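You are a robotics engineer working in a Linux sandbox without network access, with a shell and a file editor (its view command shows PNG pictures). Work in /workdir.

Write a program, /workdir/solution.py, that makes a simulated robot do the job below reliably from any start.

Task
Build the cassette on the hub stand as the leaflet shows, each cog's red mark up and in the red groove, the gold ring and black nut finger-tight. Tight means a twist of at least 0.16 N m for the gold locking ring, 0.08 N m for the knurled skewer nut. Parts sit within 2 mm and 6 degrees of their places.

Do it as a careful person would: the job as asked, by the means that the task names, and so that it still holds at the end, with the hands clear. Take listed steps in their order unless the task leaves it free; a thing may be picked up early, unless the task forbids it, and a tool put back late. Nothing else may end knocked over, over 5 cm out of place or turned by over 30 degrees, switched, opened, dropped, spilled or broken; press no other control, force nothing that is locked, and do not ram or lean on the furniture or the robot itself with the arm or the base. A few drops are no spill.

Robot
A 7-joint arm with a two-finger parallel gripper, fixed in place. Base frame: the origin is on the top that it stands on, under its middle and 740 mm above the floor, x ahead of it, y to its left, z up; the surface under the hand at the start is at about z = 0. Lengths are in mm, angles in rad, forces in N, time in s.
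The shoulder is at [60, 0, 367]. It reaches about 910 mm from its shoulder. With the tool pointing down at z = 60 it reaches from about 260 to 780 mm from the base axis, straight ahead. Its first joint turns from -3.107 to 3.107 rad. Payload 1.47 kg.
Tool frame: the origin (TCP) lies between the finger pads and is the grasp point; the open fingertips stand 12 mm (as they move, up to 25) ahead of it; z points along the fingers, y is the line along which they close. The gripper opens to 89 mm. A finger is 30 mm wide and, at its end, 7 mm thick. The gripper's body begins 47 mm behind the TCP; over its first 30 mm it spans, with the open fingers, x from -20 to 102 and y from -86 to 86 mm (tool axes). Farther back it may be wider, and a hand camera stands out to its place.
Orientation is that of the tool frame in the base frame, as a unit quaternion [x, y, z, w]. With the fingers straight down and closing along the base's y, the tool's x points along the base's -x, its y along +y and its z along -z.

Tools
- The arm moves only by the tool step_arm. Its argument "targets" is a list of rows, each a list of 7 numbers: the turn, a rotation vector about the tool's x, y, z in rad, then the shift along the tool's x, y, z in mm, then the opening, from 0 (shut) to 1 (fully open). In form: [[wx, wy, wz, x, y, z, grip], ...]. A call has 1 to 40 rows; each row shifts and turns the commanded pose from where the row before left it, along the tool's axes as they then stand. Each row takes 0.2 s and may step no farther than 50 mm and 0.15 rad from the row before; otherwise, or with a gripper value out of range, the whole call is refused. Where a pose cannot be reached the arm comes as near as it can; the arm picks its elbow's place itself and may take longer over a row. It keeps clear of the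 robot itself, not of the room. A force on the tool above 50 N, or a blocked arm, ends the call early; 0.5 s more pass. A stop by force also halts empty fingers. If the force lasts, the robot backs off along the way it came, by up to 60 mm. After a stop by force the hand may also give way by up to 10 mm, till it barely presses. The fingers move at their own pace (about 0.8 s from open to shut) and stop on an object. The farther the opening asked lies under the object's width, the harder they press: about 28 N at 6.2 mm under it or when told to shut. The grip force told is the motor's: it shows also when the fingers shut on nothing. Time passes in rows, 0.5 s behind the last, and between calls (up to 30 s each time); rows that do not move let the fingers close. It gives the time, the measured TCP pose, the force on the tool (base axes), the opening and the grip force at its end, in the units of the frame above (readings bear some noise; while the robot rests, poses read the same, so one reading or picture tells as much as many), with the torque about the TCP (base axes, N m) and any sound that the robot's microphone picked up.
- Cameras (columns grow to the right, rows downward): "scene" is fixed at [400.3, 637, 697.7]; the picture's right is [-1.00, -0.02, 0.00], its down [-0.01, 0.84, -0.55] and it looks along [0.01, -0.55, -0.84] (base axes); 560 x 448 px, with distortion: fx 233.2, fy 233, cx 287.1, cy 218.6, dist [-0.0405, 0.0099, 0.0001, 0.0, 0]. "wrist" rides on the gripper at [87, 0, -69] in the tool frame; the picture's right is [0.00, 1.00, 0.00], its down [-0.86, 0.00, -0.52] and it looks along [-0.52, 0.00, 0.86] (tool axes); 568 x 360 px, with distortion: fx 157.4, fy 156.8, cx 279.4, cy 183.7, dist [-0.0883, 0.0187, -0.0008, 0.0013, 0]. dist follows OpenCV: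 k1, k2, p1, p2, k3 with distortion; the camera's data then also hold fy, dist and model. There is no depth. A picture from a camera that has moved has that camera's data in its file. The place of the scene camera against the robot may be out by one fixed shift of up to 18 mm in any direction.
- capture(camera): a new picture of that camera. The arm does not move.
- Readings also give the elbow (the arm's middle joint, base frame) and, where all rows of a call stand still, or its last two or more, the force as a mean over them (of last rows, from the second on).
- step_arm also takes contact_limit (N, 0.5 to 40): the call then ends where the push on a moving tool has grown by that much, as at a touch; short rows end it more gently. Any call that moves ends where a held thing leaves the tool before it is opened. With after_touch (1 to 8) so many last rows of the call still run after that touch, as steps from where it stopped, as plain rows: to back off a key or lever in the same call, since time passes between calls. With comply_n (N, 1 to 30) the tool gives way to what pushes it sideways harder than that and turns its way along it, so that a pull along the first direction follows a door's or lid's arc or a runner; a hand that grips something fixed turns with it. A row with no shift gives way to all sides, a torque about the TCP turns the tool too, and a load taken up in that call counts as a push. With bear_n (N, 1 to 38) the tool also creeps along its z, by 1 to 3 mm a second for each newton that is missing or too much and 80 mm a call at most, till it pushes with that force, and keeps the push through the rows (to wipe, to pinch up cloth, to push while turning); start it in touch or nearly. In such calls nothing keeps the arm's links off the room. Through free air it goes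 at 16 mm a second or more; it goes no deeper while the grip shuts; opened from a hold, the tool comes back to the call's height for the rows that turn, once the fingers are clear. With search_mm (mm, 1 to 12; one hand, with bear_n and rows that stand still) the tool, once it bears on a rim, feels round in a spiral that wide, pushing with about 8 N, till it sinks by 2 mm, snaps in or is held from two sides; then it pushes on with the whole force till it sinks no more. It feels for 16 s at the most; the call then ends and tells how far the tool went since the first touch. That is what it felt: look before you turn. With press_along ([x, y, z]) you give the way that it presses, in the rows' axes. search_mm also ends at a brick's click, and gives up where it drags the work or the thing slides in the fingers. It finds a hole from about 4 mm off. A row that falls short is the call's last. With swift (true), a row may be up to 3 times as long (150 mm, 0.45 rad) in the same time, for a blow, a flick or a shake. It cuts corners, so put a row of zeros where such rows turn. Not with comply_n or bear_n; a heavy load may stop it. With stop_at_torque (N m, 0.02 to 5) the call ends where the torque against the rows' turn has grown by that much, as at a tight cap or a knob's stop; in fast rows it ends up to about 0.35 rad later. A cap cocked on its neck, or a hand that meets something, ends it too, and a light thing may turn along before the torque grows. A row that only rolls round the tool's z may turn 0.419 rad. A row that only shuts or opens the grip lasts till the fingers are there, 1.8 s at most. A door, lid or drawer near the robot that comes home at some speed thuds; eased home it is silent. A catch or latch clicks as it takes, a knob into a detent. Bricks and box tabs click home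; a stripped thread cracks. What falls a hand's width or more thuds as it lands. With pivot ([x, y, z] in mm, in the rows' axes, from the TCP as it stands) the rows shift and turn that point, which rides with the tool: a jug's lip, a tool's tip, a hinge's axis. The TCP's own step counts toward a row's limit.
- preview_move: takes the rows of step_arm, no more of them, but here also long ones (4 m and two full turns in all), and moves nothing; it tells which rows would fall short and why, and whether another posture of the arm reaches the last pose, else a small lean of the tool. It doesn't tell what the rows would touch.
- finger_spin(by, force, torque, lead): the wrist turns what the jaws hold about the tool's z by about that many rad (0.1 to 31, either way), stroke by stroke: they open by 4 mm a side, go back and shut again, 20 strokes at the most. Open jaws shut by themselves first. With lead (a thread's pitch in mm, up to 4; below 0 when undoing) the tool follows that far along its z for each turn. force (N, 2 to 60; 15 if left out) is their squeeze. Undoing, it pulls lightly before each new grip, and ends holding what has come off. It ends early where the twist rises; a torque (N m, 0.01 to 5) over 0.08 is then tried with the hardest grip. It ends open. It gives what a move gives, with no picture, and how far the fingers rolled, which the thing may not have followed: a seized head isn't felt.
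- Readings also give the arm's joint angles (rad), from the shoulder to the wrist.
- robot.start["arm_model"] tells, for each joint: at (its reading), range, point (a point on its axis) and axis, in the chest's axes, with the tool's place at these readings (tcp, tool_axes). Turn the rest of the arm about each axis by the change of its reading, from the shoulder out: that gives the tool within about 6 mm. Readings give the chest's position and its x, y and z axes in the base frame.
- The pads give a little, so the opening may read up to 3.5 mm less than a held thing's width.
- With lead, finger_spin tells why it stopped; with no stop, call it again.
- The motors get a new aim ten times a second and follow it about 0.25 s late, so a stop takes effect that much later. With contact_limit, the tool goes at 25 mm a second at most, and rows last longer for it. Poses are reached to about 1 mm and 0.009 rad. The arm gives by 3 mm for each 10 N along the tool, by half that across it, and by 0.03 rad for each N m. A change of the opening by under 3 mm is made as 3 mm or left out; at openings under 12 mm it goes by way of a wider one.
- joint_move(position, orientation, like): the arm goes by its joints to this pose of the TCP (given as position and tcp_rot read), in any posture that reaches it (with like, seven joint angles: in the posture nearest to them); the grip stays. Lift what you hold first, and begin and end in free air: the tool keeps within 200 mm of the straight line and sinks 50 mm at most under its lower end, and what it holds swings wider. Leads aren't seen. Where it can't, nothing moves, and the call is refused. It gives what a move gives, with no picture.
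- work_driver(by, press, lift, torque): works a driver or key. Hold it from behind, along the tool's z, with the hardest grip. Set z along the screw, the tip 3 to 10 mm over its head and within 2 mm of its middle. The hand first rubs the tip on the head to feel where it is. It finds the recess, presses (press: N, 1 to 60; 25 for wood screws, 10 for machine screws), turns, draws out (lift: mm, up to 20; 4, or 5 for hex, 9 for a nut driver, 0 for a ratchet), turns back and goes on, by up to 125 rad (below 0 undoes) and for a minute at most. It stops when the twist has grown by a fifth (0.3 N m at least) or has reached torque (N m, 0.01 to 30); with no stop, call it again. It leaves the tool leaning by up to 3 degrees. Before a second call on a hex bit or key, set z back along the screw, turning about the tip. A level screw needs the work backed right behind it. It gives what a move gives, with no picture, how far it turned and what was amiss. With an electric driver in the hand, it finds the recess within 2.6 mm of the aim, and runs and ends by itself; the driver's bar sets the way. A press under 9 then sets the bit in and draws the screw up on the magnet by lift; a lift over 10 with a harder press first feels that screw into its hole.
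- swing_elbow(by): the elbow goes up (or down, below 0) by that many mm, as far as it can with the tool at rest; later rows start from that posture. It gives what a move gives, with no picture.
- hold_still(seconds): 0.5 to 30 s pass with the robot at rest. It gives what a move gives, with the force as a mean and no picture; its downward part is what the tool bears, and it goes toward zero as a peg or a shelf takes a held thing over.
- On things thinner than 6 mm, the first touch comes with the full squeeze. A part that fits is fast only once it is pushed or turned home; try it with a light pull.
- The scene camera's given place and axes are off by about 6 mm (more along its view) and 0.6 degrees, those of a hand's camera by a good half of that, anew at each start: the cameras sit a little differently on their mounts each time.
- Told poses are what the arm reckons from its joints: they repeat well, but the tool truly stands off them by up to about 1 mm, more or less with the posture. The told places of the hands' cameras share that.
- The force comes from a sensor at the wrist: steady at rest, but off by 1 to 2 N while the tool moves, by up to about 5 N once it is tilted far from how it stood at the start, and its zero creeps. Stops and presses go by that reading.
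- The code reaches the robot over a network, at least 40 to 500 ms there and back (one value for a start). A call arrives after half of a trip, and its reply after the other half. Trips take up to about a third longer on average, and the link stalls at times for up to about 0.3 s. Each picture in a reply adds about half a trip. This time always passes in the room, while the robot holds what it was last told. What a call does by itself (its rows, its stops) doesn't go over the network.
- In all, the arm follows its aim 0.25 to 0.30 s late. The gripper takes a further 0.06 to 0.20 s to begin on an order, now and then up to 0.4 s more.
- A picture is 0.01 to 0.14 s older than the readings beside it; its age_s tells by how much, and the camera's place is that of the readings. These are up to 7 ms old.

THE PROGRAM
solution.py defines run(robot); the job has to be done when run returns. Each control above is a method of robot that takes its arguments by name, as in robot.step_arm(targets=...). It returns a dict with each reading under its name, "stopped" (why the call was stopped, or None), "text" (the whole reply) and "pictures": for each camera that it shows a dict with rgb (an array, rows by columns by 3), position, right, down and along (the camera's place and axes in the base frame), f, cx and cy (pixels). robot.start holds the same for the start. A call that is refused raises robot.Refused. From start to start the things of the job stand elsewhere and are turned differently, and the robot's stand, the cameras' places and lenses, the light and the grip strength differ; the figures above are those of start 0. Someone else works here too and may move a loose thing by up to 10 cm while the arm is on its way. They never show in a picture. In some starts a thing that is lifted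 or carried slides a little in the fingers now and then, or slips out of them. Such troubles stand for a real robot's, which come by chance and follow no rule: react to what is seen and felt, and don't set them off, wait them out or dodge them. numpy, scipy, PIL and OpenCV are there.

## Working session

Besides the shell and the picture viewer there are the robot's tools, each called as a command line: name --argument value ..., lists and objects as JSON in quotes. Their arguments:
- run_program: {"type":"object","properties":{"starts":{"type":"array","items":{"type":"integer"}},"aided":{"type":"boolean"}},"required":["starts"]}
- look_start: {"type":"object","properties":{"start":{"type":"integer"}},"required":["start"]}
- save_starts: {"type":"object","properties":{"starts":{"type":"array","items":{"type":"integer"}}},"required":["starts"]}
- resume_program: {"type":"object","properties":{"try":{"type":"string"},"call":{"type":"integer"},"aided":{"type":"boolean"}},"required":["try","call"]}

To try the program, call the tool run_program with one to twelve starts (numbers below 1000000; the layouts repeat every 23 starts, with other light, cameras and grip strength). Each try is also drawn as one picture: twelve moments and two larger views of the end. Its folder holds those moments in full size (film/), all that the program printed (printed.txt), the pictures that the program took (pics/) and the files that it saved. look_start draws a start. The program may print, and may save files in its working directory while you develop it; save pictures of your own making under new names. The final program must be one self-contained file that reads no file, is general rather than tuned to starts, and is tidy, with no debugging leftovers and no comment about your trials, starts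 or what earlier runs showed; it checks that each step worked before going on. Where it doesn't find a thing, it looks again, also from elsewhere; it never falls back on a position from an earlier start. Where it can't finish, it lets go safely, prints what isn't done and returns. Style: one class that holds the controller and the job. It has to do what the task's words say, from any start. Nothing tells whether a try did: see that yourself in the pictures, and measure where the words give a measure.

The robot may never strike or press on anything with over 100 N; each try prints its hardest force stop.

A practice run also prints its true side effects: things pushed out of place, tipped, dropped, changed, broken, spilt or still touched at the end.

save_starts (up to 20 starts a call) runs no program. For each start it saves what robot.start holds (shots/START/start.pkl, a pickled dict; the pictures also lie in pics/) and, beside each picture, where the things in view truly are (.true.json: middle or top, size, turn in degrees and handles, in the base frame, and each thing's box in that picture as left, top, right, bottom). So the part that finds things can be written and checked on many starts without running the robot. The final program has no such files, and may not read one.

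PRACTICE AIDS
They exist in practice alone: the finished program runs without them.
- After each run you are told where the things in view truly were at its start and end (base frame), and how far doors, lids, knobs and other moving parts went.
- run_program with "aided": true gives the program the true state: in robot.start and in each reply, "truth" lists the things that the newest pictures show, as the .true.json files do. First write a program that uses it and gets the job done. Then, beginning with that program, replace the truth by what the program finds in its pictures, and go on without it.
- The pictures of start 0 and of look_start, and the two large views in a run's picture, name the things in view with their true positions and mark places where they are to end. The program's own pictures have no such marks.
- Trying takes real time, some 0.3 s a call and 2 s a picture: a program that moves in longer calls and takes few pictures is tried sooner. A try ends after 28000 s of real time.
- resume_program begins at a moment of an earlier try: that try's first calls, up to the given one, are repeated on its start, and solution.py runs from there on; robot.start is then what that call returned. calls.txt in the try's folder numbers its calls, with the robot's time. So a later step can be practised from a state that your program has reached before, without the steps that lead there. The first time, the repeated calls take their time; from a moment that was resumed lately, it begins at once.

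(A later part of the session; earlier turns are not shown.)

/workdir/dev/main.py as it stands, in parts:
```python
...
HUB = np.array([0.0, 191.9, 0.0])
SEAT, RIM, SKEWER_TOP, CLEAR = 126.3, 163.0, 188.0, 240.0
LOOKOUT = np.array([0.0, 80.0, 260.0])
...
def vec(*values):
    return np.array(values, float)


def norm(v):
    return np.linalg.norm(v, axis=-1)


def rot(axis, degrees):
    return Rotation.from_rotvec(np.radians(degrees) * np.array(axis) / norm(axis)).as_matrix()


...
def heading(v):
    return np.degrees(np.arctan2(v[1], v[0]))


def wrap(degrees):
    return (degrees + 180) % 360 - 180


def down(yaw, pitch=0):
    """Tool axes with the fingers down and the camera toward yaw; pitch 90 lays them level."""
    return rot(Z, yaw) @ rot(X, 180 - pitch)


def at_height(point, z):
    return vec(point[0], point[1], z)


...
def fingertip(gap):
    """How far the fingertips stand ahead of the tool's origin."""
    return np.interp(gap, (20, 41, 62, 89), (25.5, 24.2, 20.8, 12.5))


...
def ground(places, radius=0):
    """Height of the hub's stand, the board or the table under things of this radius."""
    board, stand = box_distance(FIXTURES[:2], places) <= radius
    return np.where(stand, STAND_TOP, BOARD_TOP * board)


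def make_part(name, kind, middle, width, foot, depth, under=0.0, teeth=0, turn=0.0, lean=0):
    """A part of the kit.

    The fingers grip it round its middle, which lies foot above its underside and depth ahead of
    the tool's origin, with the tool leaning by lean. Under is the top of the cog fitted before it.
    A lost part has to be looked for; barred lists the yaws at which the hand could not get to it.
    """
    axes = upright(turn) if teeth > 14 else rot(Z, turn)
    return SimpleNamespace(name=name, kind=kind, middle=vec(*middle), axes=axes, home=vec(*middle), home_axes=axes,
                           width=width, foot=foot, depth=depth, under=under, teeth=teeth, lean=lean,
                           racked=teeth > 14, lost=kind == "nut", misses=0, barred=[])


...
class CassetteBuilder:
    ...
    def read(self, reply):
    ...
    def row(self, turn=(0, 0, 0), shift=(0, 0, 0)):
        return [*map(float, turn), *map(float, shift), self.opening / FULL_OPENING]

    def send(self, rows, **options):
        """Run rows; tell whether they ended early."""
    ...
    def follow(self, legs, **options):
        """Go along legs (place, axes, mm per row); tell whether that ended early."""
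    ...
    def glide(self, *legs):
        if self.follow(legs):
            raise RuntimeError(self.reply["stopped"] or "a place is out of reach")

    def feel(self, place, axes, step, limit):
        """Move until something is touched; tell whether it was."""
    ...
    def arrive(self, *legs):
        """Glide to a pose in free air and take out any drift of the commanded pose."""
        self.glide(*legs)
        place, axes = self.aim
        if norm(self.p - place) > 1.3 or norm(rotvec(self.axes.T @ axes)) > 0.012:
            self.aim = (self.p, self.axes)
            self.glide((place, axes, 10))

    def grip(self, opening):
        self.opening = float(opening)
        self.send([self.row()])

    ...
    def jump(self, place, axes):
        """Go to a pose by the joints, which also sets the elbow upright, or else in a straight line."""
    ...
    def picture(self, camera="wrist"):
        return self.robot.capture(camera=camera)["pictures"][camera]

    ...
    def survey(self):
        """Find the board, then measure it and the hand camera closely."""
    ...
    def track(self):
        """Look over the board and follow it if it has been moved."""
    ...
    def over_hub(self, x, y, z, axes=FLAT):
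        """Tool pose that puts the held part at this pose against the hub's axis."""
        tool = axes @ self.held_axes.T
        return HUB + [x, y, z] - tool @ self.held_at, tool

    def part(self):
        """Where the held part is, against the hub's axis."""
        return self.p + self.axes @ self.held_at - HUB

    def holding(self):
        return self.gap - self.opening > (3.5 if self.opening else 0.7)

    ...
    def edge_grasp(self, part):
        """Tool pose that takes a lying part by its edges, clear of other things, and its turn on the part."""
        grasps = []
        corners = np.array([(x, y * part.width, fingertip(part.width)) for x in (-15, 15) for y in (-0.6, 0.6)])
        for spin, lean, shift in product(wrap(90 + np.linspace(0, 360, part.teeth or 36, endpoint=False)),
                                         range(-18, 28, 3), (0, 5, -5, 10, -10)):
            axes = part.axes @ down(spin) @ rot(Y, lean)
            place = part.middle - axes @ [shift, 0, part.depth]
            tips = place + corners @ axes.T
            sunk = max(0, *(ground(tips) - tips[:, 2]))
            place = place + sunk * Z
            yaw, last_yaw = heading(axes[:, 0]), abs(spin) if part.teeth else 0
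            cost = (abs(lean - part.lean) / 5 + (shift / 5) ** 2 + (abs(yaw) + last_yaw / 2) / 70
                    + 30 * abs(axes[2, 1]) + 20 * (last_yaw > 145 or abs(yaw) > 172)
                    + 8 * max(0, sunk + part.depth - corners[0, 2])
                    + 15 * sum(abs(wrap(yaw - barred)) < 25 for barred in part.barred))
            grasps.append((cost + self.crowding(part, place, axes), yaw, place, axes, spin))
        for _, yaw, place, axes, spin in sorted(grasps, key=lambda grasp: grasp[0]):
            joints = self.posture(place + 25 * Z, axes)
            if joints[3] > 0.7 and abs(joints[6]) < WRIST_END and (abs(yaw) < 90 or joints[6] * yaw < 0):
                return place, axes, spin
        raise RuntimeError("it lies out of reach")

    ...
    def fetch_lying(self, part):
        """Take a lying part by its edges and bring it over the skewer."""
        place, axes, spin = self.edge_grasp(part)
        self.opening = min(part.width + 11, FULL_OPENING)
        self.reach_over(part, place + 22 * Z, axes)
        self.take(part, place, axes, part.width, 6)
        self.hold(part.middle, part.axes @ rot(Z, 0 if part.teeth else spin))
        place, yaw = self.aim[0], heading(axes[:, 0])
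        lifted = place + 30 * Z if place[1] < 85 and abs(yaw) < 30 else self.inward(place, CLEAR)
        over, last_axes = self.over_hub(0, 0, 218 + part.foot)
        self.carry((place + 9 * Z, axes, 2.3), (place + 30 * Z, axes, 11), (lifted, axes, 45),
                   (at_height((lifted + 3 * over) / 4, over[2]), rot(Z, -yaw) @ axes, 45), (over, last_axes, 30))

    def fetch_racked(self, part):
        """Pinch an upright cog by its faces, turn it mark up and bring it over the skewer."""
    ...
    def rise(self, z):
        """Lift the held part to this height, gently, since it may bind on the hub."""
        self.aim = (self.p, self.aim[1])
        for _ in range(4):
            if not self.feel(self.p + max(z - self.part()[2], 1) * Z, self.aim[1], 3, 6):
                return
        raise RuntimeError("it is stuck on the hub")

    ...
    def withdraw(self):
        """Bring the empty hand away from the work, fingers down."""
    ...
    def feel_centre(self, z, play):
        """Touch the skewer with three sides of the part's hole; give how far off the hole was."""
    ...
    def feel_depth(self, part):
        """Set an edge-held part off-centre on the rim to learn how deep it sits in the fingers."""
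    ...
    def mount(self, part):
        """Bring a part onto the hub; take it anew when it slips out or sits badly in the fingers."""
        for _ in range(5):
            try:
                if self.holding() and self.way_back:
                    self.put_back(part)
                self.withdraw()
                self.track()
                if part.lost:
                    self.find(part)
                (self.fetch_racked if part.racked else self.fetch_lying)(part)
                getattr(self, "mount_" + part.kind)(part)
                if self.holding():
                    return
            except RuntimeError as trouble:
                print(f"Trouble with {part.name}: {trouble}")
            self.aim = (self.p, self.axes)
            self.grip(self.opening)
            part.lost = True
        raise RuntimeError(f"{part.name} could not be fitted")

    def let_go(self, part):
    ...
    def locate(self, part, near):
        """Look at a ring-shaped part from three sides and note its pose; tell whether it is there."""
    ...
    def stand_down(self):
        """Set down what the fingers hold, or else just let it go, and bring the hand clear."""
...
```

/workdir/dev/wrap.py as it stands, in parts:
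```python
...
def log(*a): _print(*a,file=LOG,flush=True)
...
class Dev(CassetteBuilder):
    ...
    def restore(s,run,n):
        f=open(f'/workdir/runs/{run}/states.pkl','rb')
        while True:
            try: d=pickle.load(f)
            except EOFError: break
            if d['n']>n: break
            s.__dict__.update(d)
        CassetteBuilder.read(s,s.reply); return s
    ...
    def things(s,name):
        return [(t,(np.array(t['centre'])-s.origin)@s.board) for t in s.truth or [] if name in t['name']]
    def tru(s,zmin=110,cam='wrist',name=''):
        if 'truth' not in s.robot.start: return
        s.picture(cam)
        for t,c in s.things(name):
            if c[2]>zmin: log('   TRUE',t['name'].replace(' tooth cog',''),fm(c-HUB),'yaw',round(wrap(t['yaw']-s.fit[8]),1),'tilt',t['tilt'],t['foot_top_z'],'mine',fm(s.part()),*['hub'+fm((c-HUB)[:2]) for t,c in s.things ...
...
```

```bash
cd /workdir; f(){ awk "/== $2/{f=1;next} /^==/{f=0} f" runs/037_start$1/log.txt | grep -E "take|FOUND|carry|centre|TRUE|PRINT" | cut -c1-125 | head -$3; echo; }; f 1 "spacer" 16; f 37 spacer 12; f 5 spacer 8; f 7 "the 14" 22; f 5 "the 14" 14
```

```text
18 27s take/feel P(-1.9 0.3 41.1) e(-0.1 0.3 0.2) F(0.1 0.2 0.3)  g 52.0 
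19 29s take/grip P(-1.9 0.2 41.2) e(-0.1 0.2 0.3) F(-0.2 -0.2 0.3)  g 41.2 
20 32s carry P(-2.3 144.4 237.8)  F(-0.0 0.1 0.0)  g 47.2  heard: thud
PRINT Trouble with spacer 4: let fall
FOUND (1.0 93.3 13.5) n (0.00 0.00 1.00) mark (-0.00 -1.00 -0.00) ['cog space(0.7 93.1 14.0) yaw 0 tilt 0']
47 79s take/feel P(1.6 98.4 39.4) e(0.6 1.0 -0.3) F(0.1 0.1 0.4)  g 52.0 
48 80s take/grip P(1.2 97.4 39.2) e(0.2 -0.0 -0.5) F(0.0 -0.1 0.3)  g 48.8 
49 82s take/grip P(1.2 97.4 39.2) e(0.2 -0.0 -0.5) F(0.0 -0.1 0.3)  g 46.0 
50 83s take/grip P(1.2 97.4 39.2) e(0.2 -0.0 -0.5) F(0.2 -0.1 0.4)  g 42.8 
51 84s take/grip P(1.2 97.3 39.5) e(0.2 -0.1 -0.2) F(0.1 -0.1 0.6)  g 41.2 
52 90s carry H(0.4 -0.3 219.2) e(0.6 -0.2 -0.3) F(0.1 0.2 0.0)  g 41.2 
   TRUE cog spacer (0.4 0.3 219.0) yaw 89.3 tilt 0 [217.0, 221.0] mine (0.4 -0.3 219.2)
54 91s feel_centre H(0.5 0.2 180.6) e(0.7 0.3 -0.4) F(-0.3 -0.2 0.5)  g 41.2 
55 93s feel_centre H(0.7 16.5 180.4)  F(-0.6 -0.8 0.4)  g 41.2 STOP
56 96s feel_centre P(-17.1 183.8 206.8)  F(-0.0 0.2 0.2)  g 34.4 STOP
PRINT Trouble with spacer 4: its hole is not round the skewer

18 30s take/feel P(75.9 0.1 41.4) e(-0.3 0.1 0.5) F(-0.4 0.1 0.3)  g 51.8 
19 32s take/grip P(75.9 -0.1 41.5) e(-0.3 -0.1 0.6) F(-0.5 -0.1 0.2)  g 41.0 
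20 35s carry P(36.8 96.1 182.5)  F(-0.2 0.1 0.2)  g 47.2 
PRINT Trouble with spacer 5: let fall
FOUND (61.3 42.1 13.5) n (-0.00 -0.00 1.00) mark (-0.00 -1.00 -0.00) ['cog space(60.7 41.8 14.0) yaw -0 tilt 0']
46 81s take/feel P(61.3 41.8 36.5) e(0.0 -0.2 0.3) F(-0.0 0.4 0.0)  g 51.8 
47 82s take/grip P(61.2 41.7 36.5) e(-0.1 -0.3 0.3) F(-0.1 0.5 0.0)  g 49.0 
48 83s take/grip P(61.2 41.7 36.5) e(-0.1 -0.3 0.3) F(-0.1 0.5 -0.0)  g 46.1 
49 85s take/grip P(61.2 41.7 36.5) e(-0.1 -0.3 0.3) F(-0.1 0.5 0.0)  g 42.1 
50 86s take/grip P(61.4 41.6 36.9) e(0.1 -0.4 0.7) F(-0.2 0.3 0.7)  g 33.8 
51 87s take/grip P(61.1 41.9 36.4) e(-0.2 -0.2 0.2) F(-0.1 0.4 0.4)  g 46.1 
PRINT Trouble with spacer 5: the fingers did not get it

18 34s take/feel P(154.1 -0.1 42.6) e(-0.1 -0.1 1.7) F(0.1 -0.0 0.0)  g 52.1 
19 36s take/grip P(154.0 -0.4 42.6) e(-0.2 -0.4 1.7) F(-0.3 0.2 0.3)  g 41.2 
20 39s carry P(75.5 96.4 182.7)  F(0.2 -0.1 0.2)  g 47.1 
PRINT Trouble with spacer 6: let fall
FOUND (120.5 44.8 13.5) n (-0.00 0.00 1.00) mark (0.00 -1.00 0.00) ['cog space(120.9 46.2 14.0) yaw -1 tilt 0']
46 91s take/feel P(120.3 44.4 44.3)  F(-0.2 -0.3 0.7)  g 52.1 STOP
PRINT Trouble with spacer 6: the fingers met something beside it
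FOUND (120.7 44.8 13.5) n (0.00 -0.00 1.00) mark (0.00 -1.00 -0.00) ['cog space(120.9 46.2 14.0) yaw -1 tilt 0']

212 499s take/feel P(199.9 78.7 39.1) e(0.7 -0.7 0.0) F(-0.3 -0.3 0.2)  g 71.5 
213 501s take/grip P(199.9 78.7 39.1) e(0.7 -0.7 0.0) F(-0.2 0.0 0.1)  g 60.5 
214 504s carry P(170.1 78.9 240.2)  F(-0.3 0.3 0.3)  g 66.5  heard: thud
PRINT Trouble with the 14-tooth cog: let fall
FOUND (181.4 77.4 20.9) n (-0.26 -0.03 0.96) mark (-0.42 -0.90 -0.14) ['fourteen (181.1 77.2 20.0) yaw -27 tilt 14']
240 564s take/feel P(172.2 75.5 38.2) e(1.0 -0.1 0.6) F(-0.6 0.1 -0.9)  g 70.8 
241 566s take/grip P(172.1 75.4 38.3) e(1.0 -0.1 0.7) F(-0.7 0.1 -0.9)  g 67.9 
242 567s take/grip P(172.1 75.4 38.2) e(1.0 -0.1 0.6) F(-0.7 0.1 -0.8)  g 64.8 
243 569s take/grip P(172.2 75.3 38.2) e(1.0 -0.2 0.6) F(-0.7 0.2 -0.8)  g 61.9 
244 571s take/grip P(172.3 75.7 38.9)  F(-1.1 -0.1 0.4)  g 52.3 STOP stopped in row 1: the held thing left the tool; =M
245 572s take/grip P(172.1 75.8 38.6) e(-0.2 0.1 -0.3) F(-0.9 0.0 -0.7)  g 64.3 
PRINT Trouble with the 14-tooth cog: the fingers did not get it
FOUND (182.3 83.7 20.3) n (-0.24 0.03 0.97) mark (-0.39 -0.92 -0.06) ['fourteen (182.4 83.5 20.0) yaw -24 tilt 14']
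272 633s take/feel P(177.8 84.4 37.6) e(-0.1 0.1 -0.3) F(-0.8 -0.1 -0.8)  g 70.8 
273 635s take/grip P(177.7 84.6 37.2) e(-0.2 0.3 -0.7) F(-1.0 -0.0 -1.0)  g 67.9 
274 636s take/grip P(177.7 84.6 37.2) e(-0.2 0.3 -0.7) F(-1.0 -0.0 -1.0)  g 64.8 
275 638s take/grip P(177.7 84.6 37.2) e(-0.2 0.3 -0.7) F(-1.0 -0.0 -1.0)  g 61.9 
276 640s take/grip P(177.7 84.6 37.4) e(-0.2 0.3 -0.5) F(-1.1 -0.1 -0.9)  g 60.5 
277 645s carry H(-0.5 -0.8 218.9) e(-0.6 -0.8 -0.1) F(-0.8 0.2 -1.1)  g 60.5 
   TRUE fourteen (0.0 -0.4 219.0) yaw 0.1 tilt 0 [218.0, 220.0] mine (-0.5 -0.8 218.9)
279 647s feel_centre H(-0.4 -0.9 180.1) e(-0.3 -0.9 -0.9) F(-0.6 0.1 -0.3)  g 60.5 
280 650s feel_centre H(0.3 14.6 180.7)  F(-0.4 -0.6 -0.6)  g 60.5 STOP

244 520s take/feel P(198.9 80.2 37.1) e(-1.1 0.2 -2.0) F(0.1 0.3 -0.2)  g 70.9 
245 521s take/grip P(199.1 80.2 37.5) e(-0.9 0.2 -1.6) F(0.1 0.2 -0.1)  g 60.4 
246 525s carry P(169.6 79.6 236.5)  F(0.0 0.2 -0.2)  g 66.3 
PRINT Trouble with the 14-tooth cog: let fall
FOUND (194.7 91.5 20.5) n (-0.09 0.23 0.97) mark (-0.38 -0.91 0.18) ['fourteen (194.2 92.3 21.0) yaw -21 tilt 15']
272 583s take/feel P(194.8 91.2 39.3) e(-0.7 -0.4 -0.0) F(0.0 0.1 -0.2)  g 70.9 
273 584s take/grip P(194.7 91.3 39.4) e(-0.8 -0.3 0.1) F(-0.0 0.1 -0.3)  g 68.0 
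274 586s take/grip P(194.7 91.3 39.3) e(-0.8 -0.3 -0.0) F(-0.0 0.1 -0.3)  g 64.8 
275 587s take/grip P(194.7 91.3 39.3) e(-0.8 -0.3 -0.0) F(-0.0 0.1 -0.3)  g 61.9 
276 589s take/grip P(194.8 91.4 39.5) e(-0.7 -0.2 0.2) F(-0.0 0.2 -0.1)  g 60.4 
277 594s carry P(13.1 183.0 238.1)  F(0.0 0.4 -0.3)  g 51.7 STOP stopped in row 23: the held thing left the tool; =M
PRINT Trouble with the 14-tooth cog: stopped in row 23: the held thing left the tool; the commanded pose is now the measured 
PRINT Trouble with the 14-tooth cog: it is not in sight
   TRUE thirty two (-0.4 0.9 127.0) yaw 0.1 tilt 0 [126.0, 128.0] mine (-197.4 -27.8 281.7)
```

```bash
cd /workdir; cat > dev/e6.py <<'E'

class Exp(Dev):
    extra=None
    def take(s, part, place, axes, thickness, spare):
        if s.extra is None: return super().take(part, place, axes, thickness, spare)
        s.feel(place+3*Z, axes, 4, 4)
        s.grip(thickness+7); s.grip(thickness+3.5)
        t=s.feel(place-5*Z, axes, 1, 3); log('GROUND',t,round(s.p[2]-fingertip(s.gap),1))
        if s.extra<0: s.glide((s.p-s.extra*Z,axes,4))
        if s.extra>0: s.send([s.row()]*3,bear_n=s.extra); s.aim=(s.p,axes)
        s.grip(thickness-7)
        if not s.holding(): s.grip(s.gap+14); raise RuntimeError('no')
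        s.way_back = [(*s.aim, 40)]
def run(robot):
    s=Exp(robot); s.survey(); K=list(s.left); C={p.teeth:p for p in K}
    for p,spot in ((C[14],vec(100,75,14.5)),(K[6],vec(0,70,15.5))):
        s.extra=None; s.withdraw(); s.track(); s.fetch_lying(p)
        for extra in (-1,0,4,0,4):
          try:
            if s.holding():
                at,ax=s.over_hub(*(spot-HUB)); s.glide((at_height(s.p,240),ax,30),(at_height(at,240),ax,45),(at+15*Z,ax,45)); s.feel(at,ax,4,3); s.grip(s.gap+10)
            s.withdraw(); p.lost=True; s.jump(LOOKOUT,down(-90)); s.grip(88); s.picture()
            near=min((c for t,c in s.things('fourteen' if p.teeth else 'spacer') if c[2]<22),key=lambda c:norm(c-spot))
            if not s.locate(p,near): break
            s.extra=extra; log('RES try',p.name,extra)
            s.fetch_lying(p); s.feel_centre(181,14.5 if p.teeth else 15.2); s.feel_depth(p); s.rise(200); log('RES ok')
          except (RuntimeError,ValueError) as e:
            log('RES FAIL',e); s.aim=(s.p,s.axes); s.grip(s.opening)
        if s.holding():
            at,ax=s.over_hub(*(spot-HUB)); s.glide((at_height(s.p,240),ax,30),(at_height(at,240),ax,45),(at+15*Z,ax,45)); s.feel(at,ax,4,3); s.grip(s.gap+10)
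    s.withdraw()
E
cat dev/main.py dev/wrap.py dev/e6.py > solution.py
```

```text
(no output)
```

run_program --starts '[37,5]' --aided true

```text
start 37: the program ran to its end; ended at 545 s after 313 calls; force stops 0; side effects: none; picture: runs/038_start37/film.png
truly, at the start (base frame, mm): cog spacer middle [426.0, -68.0, 24.0], turned 40.0 degrees; thirty two tooth cog middle [596.0, 408.0, 78.0], turned -140.0 degrees; cog spacer middle [485.0, -18.0, 24.0], turned 40.0 degrees; twenty eight tooth cog middle [284.0, 142.0, 70.0], turned -140.0 degrees; cog spacer middle [544.0, 33.0, 24.0], turned 40.0 degrees; twenty four tooth cog middle [627.0, 372.0, 62.0], turned -140.0 degrees; cog spacer middle [604.0, 83.0, 24.0], turned 40.0 degrees; twenty one tooth cog middle [315.0, 106.0, 56.0], turned -140.0 degrees; cog spacer middle [663.0, 134.0, 24.0], turned 40.0 degrees; eighteen tooth cog middle [345.0, 71.0, 50.0], turned -140.0 degrees; sixteen tooth cog middle [657.0, 336.0, 46.0], turned -140.0 degrees; fourteen tooth cog middle [704.0, 274.0, 21.0], turned 15.0 degrees; twelve tooth cog middle [400.0, 15.0, 22.0], turned 80.0 degrees; gold locking ring middle [486.0, 75.0, 25.0], turned 40.0 degrees; knurled skewer nut middle [361.0, 221.0, 22.0], turned 24.0 degrees; hub stand middle [479.0, 230.0, 101.0], turned 40.0 degrees
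truly, at the end (base frame, mm): cog spacer middle [426.0, -68.0, 24.0], turned 40.0 degrees; thirty two tooth cog middle [596.0, 408.0, 78.0], turned -140.0 degrees; cog spacer middle [485.0, -18.0, 24.0], turned 40.0 degrees; twenty eight tooth cog middle [284.0, 142.0, 70.0], turned -140.0 degrees; cog spacer middle [544.0, 33.0, 24.0], turned 40.0 degrees; twenty four tooth cog middle [627.0, 372.0, 62.0], turned -140.0 degrees; cog spacer middle [560.0, 141.0, 14.0], turned 139.0 degrees; twenty one tooth cog middle [315.0, 106.0, 56.0], turned -140.0 degrees; cog spacer middle [663.0, 134.0, 24.0], turned 40.0 degrees; eighteen tooth cog middle [345.0, 71.0, 50.0], turned -140.0 degrees; cog spacer middle [722.0, 185.0, 24.0], turned 40.0 degrees; sixteen tooth cog middle [657.0, 336.0, 46.0], turned -140.0 degrees; cog spacer middle [782.0, 235.0, 24.0], turned 40.0 degrees; fourteen tooth cog middle [614.0, 273.0, 13.0], turned 42.0 degrees; twelve tooth cog middle [400.0, 15.0, 22.0], turned 80.0 degrees; gold locking ring middle [486.0, 75.0, 25.0], turned 40.0 degrees

start 5: the program ran to its end; ended at 345 s after 185 calls; force stops 0; side effects: none; picture: runs/038_start5/film.png
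truly, at the start (base frame, mm): cog spacer middle [291.0, -200.0, 24.0], turned 4.0 degrees; thirty two tooth cog middle [712.0, 81.0, 78.0], turned -176.0 degrees; cog spacer middle [369.0, -194.0, 24.0], turned 4.0 degrees; twenty eight tooth cog middle [303.0, 53.0, 70.0], turned -176.0 degrees; cog spacer middle [446.0, -189.0, 24.0], turned 4.0 degrees; twenty four tooth cog middle [715.0, 35.0, 62.0], turned -176.0 degrees; cog spacer middle [524.0, -184.0, 24.0], turned 4.0 degrees; twenty one tooth cog middle [306.0, 6.0, 56.0], turned -176.0 degrees; cog spacer middle [602.0, -178.0, 24.0], turned 4.0 degrees; eighteen tooth cog middle [309.0, -40.0, 50.0], turned -176.0 degrees; cog spacer middle [680.0, -173.0, 24.0], turned 4.0 degrees; sixteen tooth cog middle [718.0, -12.0, 46.0], turned -176.0 degrees; cog spacer middle [758.0, -168.0, 24.0], turned 4.0 degrees; fourteen tooth cog middle [718.0, -90.0, 21.0], turned -21.0 degrees; twelve tooth cog middle [319.0, -118.0, 22.0], turned 44.0 degrees; gold locking ring middle [425.0, -120.0, 25.0], turned 4.0 degrees
truly, at the end (base frame, mm): cog spacer middle [291.0, -200.0, 24.0], turned 4.0 degrees; thirty two tooth cog middle [712.0, 81.0, 78.0], turned -176.0 degrees; cog spacer middle [369.0, -194.0, 24.0], turned 4.0 degrees; twenty eight tooth cog middle [303.0, 53.0, 70.0], turned -176.0 degrees; cog spacer middle [446.0, -189.0, 24.0], turned 4.0 degrees; twenty four tooth cog middle [715.0, 35.0, 62.0], turned -176.0 degrees; cog spacer middle [509.0, -117.0, 14.0], turned 2.0 degrees; twenty one tooth cog middle [306.0, 6.0, 56.0], turned -176.0 degrees; cog spacer middle [602.0, -178.0, 24.0], turned 4.0 degrees; eighteen tooth cog middle [309.0, -40.0, 50.0], turned -176.0 degrees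; cog spacer middle [680.0, -173.0, 24.0], turned 4.0 degrees; sixteen tooth cog middle [718.0, -12.0, 46.0], turned -176.0 degrees; cog spacer middle [758.0, -168.0, 24.0], turned 4.0 degrees; fourteen tooth cog middle [618.0, -103.0, 26.0], turned 0.0 degrees; twelve tooth cog middle [319.0, -118.0, 22.0], turned 44.0 degrees; gold locking ring middle [425.0, -120.0, 25.0], turned 4.0 degrees
```

```bash
cd /workdir; for r in runs/038_*; do echo $r; grep -E "RES|GROUND|FIT|DEPTH|OFFSET|TRUE|carry|left the" $r/log.txt | cut -c1-125; done; grep -B3 -A4 GROUND runs/038_start37/log.txt | cut -c1-120 | head -40
```

```text
runs/038_start37
21 39s carry H(-0.3 0.6 216.2) e(-0.3 0.5 -2.8) F(-0.3 -0.0 0.2)  g 60.5 
FIT 2.76 (99.0 75.6 13.1) (-0.01 -0.02 1.00)
RES try the 14-tooth cog -1
GROUND True 12.3
RES FAIL no
FIT 2.74 (100.1 80.0 12.9) (-0.02 -0.02 1.00)
RES try the 14-tooth cog 0
GROUND True 14.0
RES FAIL no
FIT 2.75 (128.4 133.9 12.0) (-0.01 -0.03 1.00)
RES try the 14-tooth cog 4
GROUND True 12.1
99 171s take/grip P(131.1 132.4 36.9)  F(-0.9 -0.2 7.6)  g 53.3 STOP stopped in row 1: the held thing left the tool; =M
RES FAIL no
FIT 2.69 (128.6 136.4 12.3) (-0.02 -0.04 1.00)
RES try the 14-tooth cog 0
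GROUND True 12.3
RES FAIL no
FIT 2.68 (129.0 137.5 12.7) (0.00 -0.03 1.00)
RES try the 14-tooth cog 4
GROUND True 12.2
RES FAIL no
161 280s carry H(-0.8 -0.3 219.5) e(-0.8 -0.3 0.0) F(-0.5 0.3 0.4)  g 41.0 
FIT 1.63 (-0.3 69.8 13.4) (0.04 -0.03 1.00)
RES try spacer 4 -1
GROUND True 13.7
188 326s take/grip P(1.8 68.0 40.6)  F(-0.3 0.5 1.9)  g 34.9 STOP stopped in row 1: the held thing left the tool; =M
RES FAIL no
FIT 1.63 (-1.5 67.8 13.3) (0.02 -0.02 1.00)
RES try spacer 4 0
GROUND True 13.8
214 372s carry H(-1.3 0.2 219.1) e(-1.4 0.1 -0.4) F(-0.5 0.0 0.3)  g 40.3 
   TRUE cog spacer (-1.5 0.0 219.0) yaw 49.5 tilt 0 [217.0, 221.0] mine (-1.3 0.2 219.1)
OFFSET (0.3 0.0)
DEPTH -0.1
RES ok
FIT 1.62 (-0.6 69.2 12.5) (-0.00 -0.02 1.00)
RES try spacer 4 4
GROUND True 13.7
250 438s carry H(-0.3 0.2 217.8) e(-0.4 0.2 -1.7) F(-0.3 0.1 0.4)  g 40.7 
   TRUE cog spacer (-0.1 0.2 217.0) yaw 100.5 tilt 0 [216.0, 219.0] mine (-0.3 0.2 217.8)
OFFSET (-0.5 -0.3)
DEPTH -0.4
RES ok
FIT 1.63 (-0.5 68.6 13.0) (0.02 -0.04 1.00)
RES try spacer 4 0
GROUND True 13.3
RES FAIL no
FIT 1.61 (-0.2 69.2 12.5) (0.03 -0.01 1.00)
RES try spacer 4 4
GROUND True 13.8
310 542s take/grip P(3.7 66.0 40.6)  F(-1.5 1.2 7.9)  g 34.6 STOP stopped in row 1: the held thing left the tool; =M
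RES FAIL no
runs/038_start5
21 43s carry H(-1.0 0.9 217.0) e(-0.9 0.9 -2.0) F(-0.0 -0.4 -0.4)  g 60.4 
23 47s run/feel P(99.6 74.9 35.1)  F(0.1 -0.1 0.3)  g 48.5 STOP stopped in row 4: the held thing left the tool; =M
RES FAIL stopped in row 4: the held thing left the tool; the commanded pose is now the measured one
RES FAIL min() iterable argument is empty
RES FAIL min() iterable argument is empty
RES FAIL min() iterable argument is empty
RES FAIL min() iterable argument is empty
53 89s carry H(-0.9 0.1 220.2) e(-0.9 0.1 0.7) F(0.3 -0.1 -0.2)  g 40.9 
FIT 1.66 (-0.8 69.7 12.3) (0.01 -0.02 1.00)
RES try spacer 4 -1
GROUND True 13.3
RES FAIL no
FIT 1.66 (-0.2 70.6 12.3) (0.03 -0.01 1.00)
RES try spacer 4 0
GROUND True 13.5
RES FAIL no
FIT 1.65 (1.6 70.8 12.5) (0.03 -0.03 1.00)
RES try spacer 4 4
GROUND True 13.4
RES FAIL no
FIT 1.66 (2.3 71.5 12.1) (0.03 -0.03 1.00)
RES try spacer 4 0
GROUND True 13.2
157 292s carry P(2.4 72.9 240.9)  F(0.5 0.5 -0.3)  g 33.6 STOP heard: thud stopped in row 11: the held thing left the tool; =
RES FAIL stopped in row 11: the held thing left the tool; the commanded pose is now the measured one
FIT 1.65 (-11.3 67.4 12.4) (0.00 -0.03 1.00)
RES try spacer 4 4
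GROUND True 12.7
182 340s take/grip P(-8.8 65.9 40.2)  F(-1.1 1.1 7.5)  g 31.9 STOP stopped in row 1: the held thing left the tool; =M
RES FAIL no
44 80s take/grip P(99.1 75.3 35.2) e(0.1 -0.2 -0.9) F(-0.2 0.5 0.1)  g 67.3 
45 81s take/grip P(99.1 75.3 35.2) e(0.1 -0.2 -0.9) F(-0.2 0.5 0.1)  g 63.4 
46 83s take/feel P(99.0 75.4 32.7)  F(-0.4 0.3 0.7)  g 63.4 STOP
GROUND True 12.3
47 84s take P(98.9 75.3 33.5) e(-0.1 -0.1 -0.2) F(-0.2 0.1 0.0)  g 63.4 
48 85s take/grip P(100.5 74.4 36.3) e(1.5 -1.0 2.6) F(-0.4 0.1 2.8)  g 53.3 
49 86s take/grip P(99.3 75.6 33.3) e(0.3 0.2 -0.4) F(-0.3 0.2 1.9)  g 67.3 
RES FAIL no
--
70 122s take/grip P(99.6 79.8 35.7) e(-0.5 -0.2 -0.4) F(-0.2 0.1 0.1)  g 67.3 
71 123s take/grip P(99.6 79.8 35.7) e(-0.5 -0.2 -0.4) F(-0.2 0.1 0.1)  g 63.4 
72 125s take/feel P(100.3 80.1 34.4)  F(-0.2 0.2 0.9)  g 63.4 STOP
GROUND True 14.0
73 126s take/grip P(101.4 80.5 36.3) e(1.1 0.4 1.9) F(0.0 0.7 2.1)  g 53.6 
74 127s take/grip P(100.2 79.9 34.1) e(-0.1 -0.2 -0.3) F(-0.2 0.3 1.0)  g 67.7 
RES FAIL no
75 128s run/grip P(100.3 79.8 34.2) e(0.1 -0.1 0.1) F(-0.4 0.2 0.3)  g 67.7 
--
95 164s take/grip P(128.4 133.9 35.2) e(0.1 -0.1 -0.9) F(-0.4 0.3 0.2)  g 67.7 
96 165s take/grip P(128.4 133.8 35.2) e(0.0 -0.1 -0.9) F(-0.4 0.3 0.2)  g 63.7 
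97 167s take/feel P(128.6 133.8 32.4)  F(-0.6 0.4 0.8)  g 63.7 STOP
GROUND True 12.1
98 168s take P(129.1 133.6 32.3) e(0.5 -0.2 -0.1) F(-1.9 0.3 3.9)  g 63.7 
99 171s take/grip P(131.1 132.4 36.9)  F(-0.9 -0.2 7.6)  g 53.3 STOP stopped in row 1: the held thing left the tool; =M
100 173s take/grip P(131.2 132.4 36.9) e(0.1 0.0 0.0) F(-0.3 0.4 0.4)  g 67.3 
RES FAIL no
--
121 210s take/grip P(128.4 136.0 35.4) e(-0.2 -0.4 -0.7) F(-0.2 0.3 0.4)  g 67.3 
122 212s take/grip P(128.4 136.0 35.4) e(-0.2 -0.4 -0.7) F(-0.2 0.3 0.4)  g 63.4 
123 213s take/feel P(128.8 136.1 32.7)  F(-0.4 0.2 0.9)  g 63.4 STOP
GROUND True 12.3
124 214s take/grip P(130.0 135.1 36.0) e(1.3 -1.0 3.3) F(-0.1 -0.3 3.7)  g 53.6 
125 216s take/grip P(129.7 135.3 36.1) e(1.0 -0.8 3.4) F(-0.6 0.2 0.7)  g 67.3 
RES FAIL no
126 217s run/grip P(129.9 135.1 36.3) e(0.2 -0.1 0.2) F(-0.6 0.2 0.3)  g 67.3 
--
146 253s take/grip P(129.2 137.2 35.8) e(0.1 -0.3 -0.3) F(-0.4 0.3 0.3)  g 67.3 
147 254s take/grip P(129.2 137.2 35.7) e(0.1 -0.3 -0.4) F(-0.4 0.3 0.3)  g 63.4 
148 256s take/feel P(129.1 137.3 32.6)  F(-0.5 0.5 0.9)  g 63.4 STOP
GROUND True 12.2
```

```bash
cd /workdir; cat > dev/e7.py <<'E'

def run(robot):
    s=Dev(robot).restore('038_start37',45); place,axes=s.aim
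    for under,up in ((1.5,0.6),(2.5,0.6),(1,0),(1.5,0),(3.5,1),(1.5,1)):
        s.grip(60.5-under+7); s.grip(60.5-under+3.3 if under<2 else 63)
        s.feel(place-6*Z,axes,1,3); g=s.p.copy()
        if up: s.glide((g+up*Z,axes,4))
        s.grip(60.5-under); log('RES',under,up,'rose',round(s.p[2]-g[2],1),'gap',s.gap,'force',s.reply['grasp_force'])
        s.follow([(g+6*Z,axes,1.5),(g+25*Z,axes,6)]); s.tru(0,name='fourteen'); log('RES gap',s.gap,s.reply['grasp_force'])
        s.feel(g,axes,3,3); s.grip(68); s.glide((place+3*Z,axes,4))
    s.withdraw()
E
cat dev/main.py dev/wrap.py dev/e7.py > solution.py
```

```text
(no output)
```

resume_program --try "038_start37" --call 45 --aided true

```text
start 37: the program ran to its end; ended at 162 s after 59 calls; force stops 0; side effects: none; picture: runs/039_start37/film.png
truly, at the start (base frame, mm): cog spacer middle [426.0, -68.0, 24.0], turned 40.0 degrees; thirty two tooth cog middle [596.0, 408.0, 78.0], turned -140.0 degrees; cog spacer middle [485.0, -18.0, 24.0], turned 40.0 degrees; twenty eight tooth cog middle [284.0, 142.0, 70.0], turned -140.0 degrees; cog spacer middle [544.0, 33.0, 24.0], turned 40.0 degrees; twenty four tooth cog middle [627.0, 372.0, 62.0], turned -140.0 degrees; cog spacer middle [604.0, 83.0, 24.0], turned 40.0 degrees; twenty one tooth cog middle [315.0, 106.0, 56.0], turned -140.0 degrees; cog spacer middle [663.0, 134.0, 24.0], turned 40.0 degrees; eighteen tooth cog middle [345.0, 71.0, 50.0], turned -140.0 degrees; sixteen tooth cog middle [657.0, 336.0, 46.0], turned -140.0 degrees; fourteen tooth cog middle [704.0, 274.0, 21.0], turned 15.0 degrees; twelve tooth cog middle [400.0, 15.0, 22.0], turned 80.0 degrees; gold locking ring middle [486.0, 75.0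, 25.0], turned 40.0 degrees; knurled skewer nut middle [361.0, 221.0, 22.0], turned 24.0 degrees; hub stand middle [479.0, 230.0, 101.0], turned 40.0 degrees
truly, at the end (base frame, mm): cog spacer middle [426.0, -68.0, 24.0], turned 40.0 degrees; thirty two tooth cog middle [596.0, 408.0, 78.0], turned -140.0 degrees; cog spacer middle [485.0, -18.0, 24.0], turned 40.0 degrees; twenty eight tooth cog middle [284.0, 142.0, 70.0], turned -140.0 degrees; cog spacer middle [544.0, 33.0, 24.0], turned 40.0 degrees; twenty four tooth cog middle [627.0, 372.0, 62.0], turned -140.0 degrees; cog spacer middle [604.0, 83.0, 24.0], turned 40.0 degrees; twenty one tooth cog middle [315.0, 106.0, 56.0], turned -140.0 degrees; cog spacer middle [663.0, 134.0, 24.0], turned 40.0 degrees; eighteen tooth cog middle [345.0, 71.0, 50.0], turned -140.0 degrees; cog spacer middle [722.0, 185.0, 24.0], turned 40.0 degrees; sixteen tooth cog middle [657.0, 336.0, 46.0], turned -140.0 degrees; cog spacer middle [782.0, 235.0, 24.0], turned 40.0 degrees; fourteen tooth cog middle [631.0, 207.0, 13.0], turned 41.0 degrees; twelve tooth cog middle [400.0, 15.0, 22.0], turned 80.0 degrees; gold locking ring middle [486.0, 75.0, 25.0], turned 40.0 degrees
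```

```bash
cd /workdir; grep -E "RES|TRUE|left the" runs/039*/log.txt | cut -c1-125
```

```text
RES 1.5 0.6 rose 1.4 gap 59.0 force 1.6
   TRUE fourteen (99.2 -116.1 13.0) yaw -1.5 tilt 0 [12.0, 14.0] mine (100.7 -116.4 43.0)
RES gap 59.0 0.0
RES 2.5 0.6 rose 2.0 gap 58.0 force 0.8
   TRUE fourteen (99.2 -116.1 13.0) yaw -1.5 tilt 0 [12.0, 14.0] mine (99.3 -116.4 42.5)
RES gap 58.0 0.1
RES 1 0 rose 1.5 gap 59.0 force 1.2
   TRUE fourteen (99.9 -116.8 13.0) yaw -1.5 tilt 0 [12.0, 14.0] mine (99.7 -117.3 42.8)
RES gap 58.7 0.1
RES 1.5 0 rose 1.9 gap 59.8 force 0.6
   TRUE fourteen (100.4 -113.2 13.0) yaw 0.5 tilt 0 [12.0, 14.0] mine (99.6 -116.5 42.5)
RES gap 59.0 0.0
RES 3.5 1 rose 2.3 gap 57.6 force 1.4
   TRUE fourteen (100.6 -116.0 13.0) yaw 0.5 tilt 0 [12.0, 14.0] mine (99.8 -116.4 43.5)
RES gap 57.2 0.1
RES 1.5 1 rose 1.4 gap 59.8 force 0.7
   TRUE fourteen (100.6 -116.0 13.0) yaw 0.5 tilt 0 [12.0, 14.0] mine (100.4 -116.8 43.2)
RES gap 59.8 0.1
```

```bash
cd /workdir; cat > dev/e7.py <<'E'

def run(robot):
    s=Dev(robot).restore('038_start37',45); place,base=s.aim; base=down(heading(base[:,0])); c=vec(99.2,75.8,13)
    log('RES',heading(base[:,0]))
    for lean,off,under in ((-27,0,2.5),(-15,0,2.5),(-40,0,2.5),(20,0,2.5),(-27,0,7)):
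        axes=base@rot(Y,lean); corner=vec(-15*np.sign(lean)+off,0,fingertip(60)); at=c-Z-axes@corner
        s.opening=70; s.glide((s.aim[0]+15*Z,s.aim[1],8)); s.arrive((at+12*Z,axes,8)); s.glide((at+5*Z,axes,4)); s.grip(63)
        s.feel(at-6*Z,axes,1,3); g=s.p.copy()
        s.glide((g+0.5*Z,axes,4))
        s.grip(60.5-under); log('RES',lean,'cam z',round((axes@[100,0,-70])[2]),'ground',round((g-at)[2],1),'rose',round(s.p[2]-g[2],1),'gap',s.gap,'force',s.reply['grasp_force'])
        s.follow([(g+6*Z,axes,1.5),(g+25*Z,axes,6)]); s.tru(0,name='fourteen'); log('RES gap',s.gap,s.reply['grasp_force'])
        s.feel(g,axes,3,3); s.grip(70); s.glide((g+25*Z,axes,8)); s.picture(); c=([c for t,c in s.things('fourteen')]+[c])[0]
    s.withdraw()
E
cat dev/main.py dev/wrap.py dev/e7.py > solution.py
```

```text
(no output)
```

resume_program --try "038_start37" --call 45 --aided true

```text
start 37: the program crashed; ended at 116 s after 28 calls; force stops 0; side effects: none; picture: runs/040_start37/film.png
truly, at the start (base frame, mm): cog spacer middle [426.0, -68.0, 24.0], turned 40.0 degrees; thirty two tooth cog middle [596.0, 408.0, 78.0], turned -140.0 degrees; cog spacer middle [485.0, -18.0, 24.0], turned 40.0 degrees; twenty eight tooth cog middle [284.0, 142.0, 70.0], turned -140.0 degrees; cog spacer middle [544.0, 33.0, 24.0], turned 40.0 degrees; twenty four tooth cog middle [627.0, 372.0, 62.0], turned -140.0 degrees; cog spacer middle [604.0, 83.0, 24.0], turned 40.0 degrees; twenty one tooth cog middle [315.0, 106.0, 56.0], turned -140.0 degrees; cog spacer middle [663.0, 134.0, 24.0], turned 40.0 degrees; eighteen tooth cog middle [345.0, 71.0, 50.0], turned -140.0 degrees; sixteen tooth cog middle [657.0, 336.0, 46.0], turned -140.0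 degrees; fourteen tooth cog middle [704.0, 274.0, 21.0], turned 15.0 degrees; twelve tooth cog middle [400.0, 15.0, 22.0], turned 80.0 degrees; gold locking ring middle [486.0, 75.0, 25.0], turned 40.0 degrees; knurled skewer nut middle [361.0, 221.0, 22.0], turned 24.0 degrees; hub stand middle [479.0, 230.0, 101.0], turned 40.0 degrees
truly, at the end (base frame, mm): cog spacer middle [426.0, -68.0, 24.0], turned 40.0 degrees; thirty two tooth cog middle [596.0, 408.0, 78.0], turned -140.0 degrees; cog spacer middle [485.0, -18.0, 24.0], turned 40.0 degrees; twenty eight tooth cog middle [284.0, 142.0, 70.0], turned -140.0 degrees; cog spacer middle [544.0, 33.0, 24.0], turned 40.0 degrees; twenty four tooth cog middle [627.0, 372.0, 62.0], turned -140.0 degrees; cog spacer middle [604.0, 83.0, 24.0], turned 40.0 degrees; twenty one tooth cog middle [315.0, 106.0, 56.0], turned -140.0 degrees; cog spacer middle [663.0, 134.0, 24.0], turned 40.0 degrees; eighteen tooth cog middle [345.0, 71.0, 50.0], turned -140.0 degrees; cog spacer middle [722.0, 185.0, 24.0], turned 40.0 degrees; sixteen tooth cog middle [657.0, 336.0, 46.0], turned -140.0 degrees; fourteen tooth cog middle [629.0, 206.0, 13.0], turned 39.0 degrees; twelve tooth cog middle [400.0, 15.0, 22.0], turned 80.0 degrees; gold locking ring middle [486.0, 75.0, 25.0], turned 40.0 degrees; knurled skewer nut middle [361.0, 221.0, 22.0], turned 24.0 degrees
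Traceback (most recent call last):
  File "solution.py", line 1169, in run
    s.opening=70; s.glide((s.aim[0]+15*Z,s.aim[1],8)); s.arrive((at+12*Z,axes,8)); s.glide((at+5*Z,axes,4)); s.grip(63)
                                                       ~~~~~~~~^^^^^^^^^^^^^^^^^^
  File "solution.py", line 291, in arrive
    self.glide(*legs)
    ~~~~~~~~~~^^^^^^^
  File "solution.py", line 277, in glide
    raise RuntimeError(self.reply["stopped"] or "a place is out of reach")
RuntimeError: a place is out of reach
```

```bash
cd /workdir; grep -E "RES|TRUE|left the" runs/040*/log.txt | cut -c1-125
```

```text
RES -14.631594805605909
RES -27 cam z 17 ground -0.5 rose 1.1 gap 60.1 force 16.7
   TRUE fourteen (99.2 -116.1 37.0) yaw -1.5 tilt 0 [36.0, 38.0] mine (88.9 -113.5 48.2)
RES gap 60.1 17.1
RES -15 cam z 42 ground -0.2 rose 0.8 gap 60.1 force 16.8
   TRUE fourteen (99.2 -116.1 37.0) yaw -1.5 tilt 0 [36.0, 38.0] mine (88.0 -112.4 46.2)
RES gap 60.1 17.0
```

```bash
cd /workdir; cp dev/main.py dev/main_v6.py
python3 - <<'E'
s=open('dev/main.py').read()
def rep(a,b,n=1):
    global s
    assert s.count(a)==n,(s.count(a),a)
    s=s.replace(a,b)
rep('''        for spin, lean, shift in product(wrap(90 + np.linspace(0, 360, part.teeth or 36, endpoint=False)),
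                                         range(-18, 28, 3), (0, 5, -5, 10, -10)):
''','''        stances = product(range(-18, 28, 3), (0, 5, -5, 10, -10))
        if lies_flush(part):
            # The fingertips ride over so low an edge; only their corners get a hold on it.
            stances = [(lean, -12.5 * np.sign(lean)) for lean in (-21, -15, 15, 21, 27)]
        for spin, (lean, shift) in product(wrap(90 + np.linspace(0, 360, part.teeth or 36, endpoint=False)), stances):
''')
rep('''        self.take(part, place, axes, part.width, 6)
''','''        self.take(part, place - 5 * lies_flush(part) * Z, axes, part.width, 6)
''')
rep('''def make_part(''','''def lies_flush(part):
    return part.middle[2] - ground(part.middle) < 2


def make_part(''')
open('dev/main.py','w').write(s)
E
cat > dev/e6.py <<'E'

def run(robot):
    s=Dev(robot); s.survey(); K=list(s.left); C={p.teeth:p for p in K}; rng=np.random.default_rng(abs(int(robot.start['position'][0]*100)))
    for i,p in enumerate((K[6],C[18],C[16],C[14])):
        p.under=SEAT+2*i; spot=vec(rng.uniform(20,100),rng.uniform(68,76),13.5+p.foot)
        try:
            s.withdraw(); s.track()
            if p.racked:
                s.fetch_racked(p); s.glide((*s.over_hub(60,-120,212),30),(*s.over_hub(60,-120,62,rot(X,-22)),20)); s.grip(10); s.glide((s.p-50*s.axes[:,2],s.aim[1],20),(at_height(s.p-50*s.axes[:,2],240),s.aim[1],40)); s.jump(LOOKOUT,down(-90))
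            else:
                s.fetch_lying(p); at,ax=s.over_hub(*(spot-HUB),rot(Z,rng.uniform(-60,60))); s.glide((at_height(s.p,240),ax,30),(at_height(at,240),ax,45),(at+15*Z,ax,45),(at+4*Z,ax,5)); s.grip(s.gap+10)
            s.way_back=[]; p.lost=True
            s.mount(p); s.let_go(p); log('RES ok',p.name)
        except (RuntimeError,robot.Refused) as e: log('RES FAIL',p.name,e); s.stand_down()
        s.left=[q for q in s.left if q is not p]
    s.stand_down()
E
(sed 's/        for _ in range(5):/        for _ in range(3):/' dev/main.py; cat dev/wrap.py dev/e6.py) > solution.py
```

```text
(no output)
```

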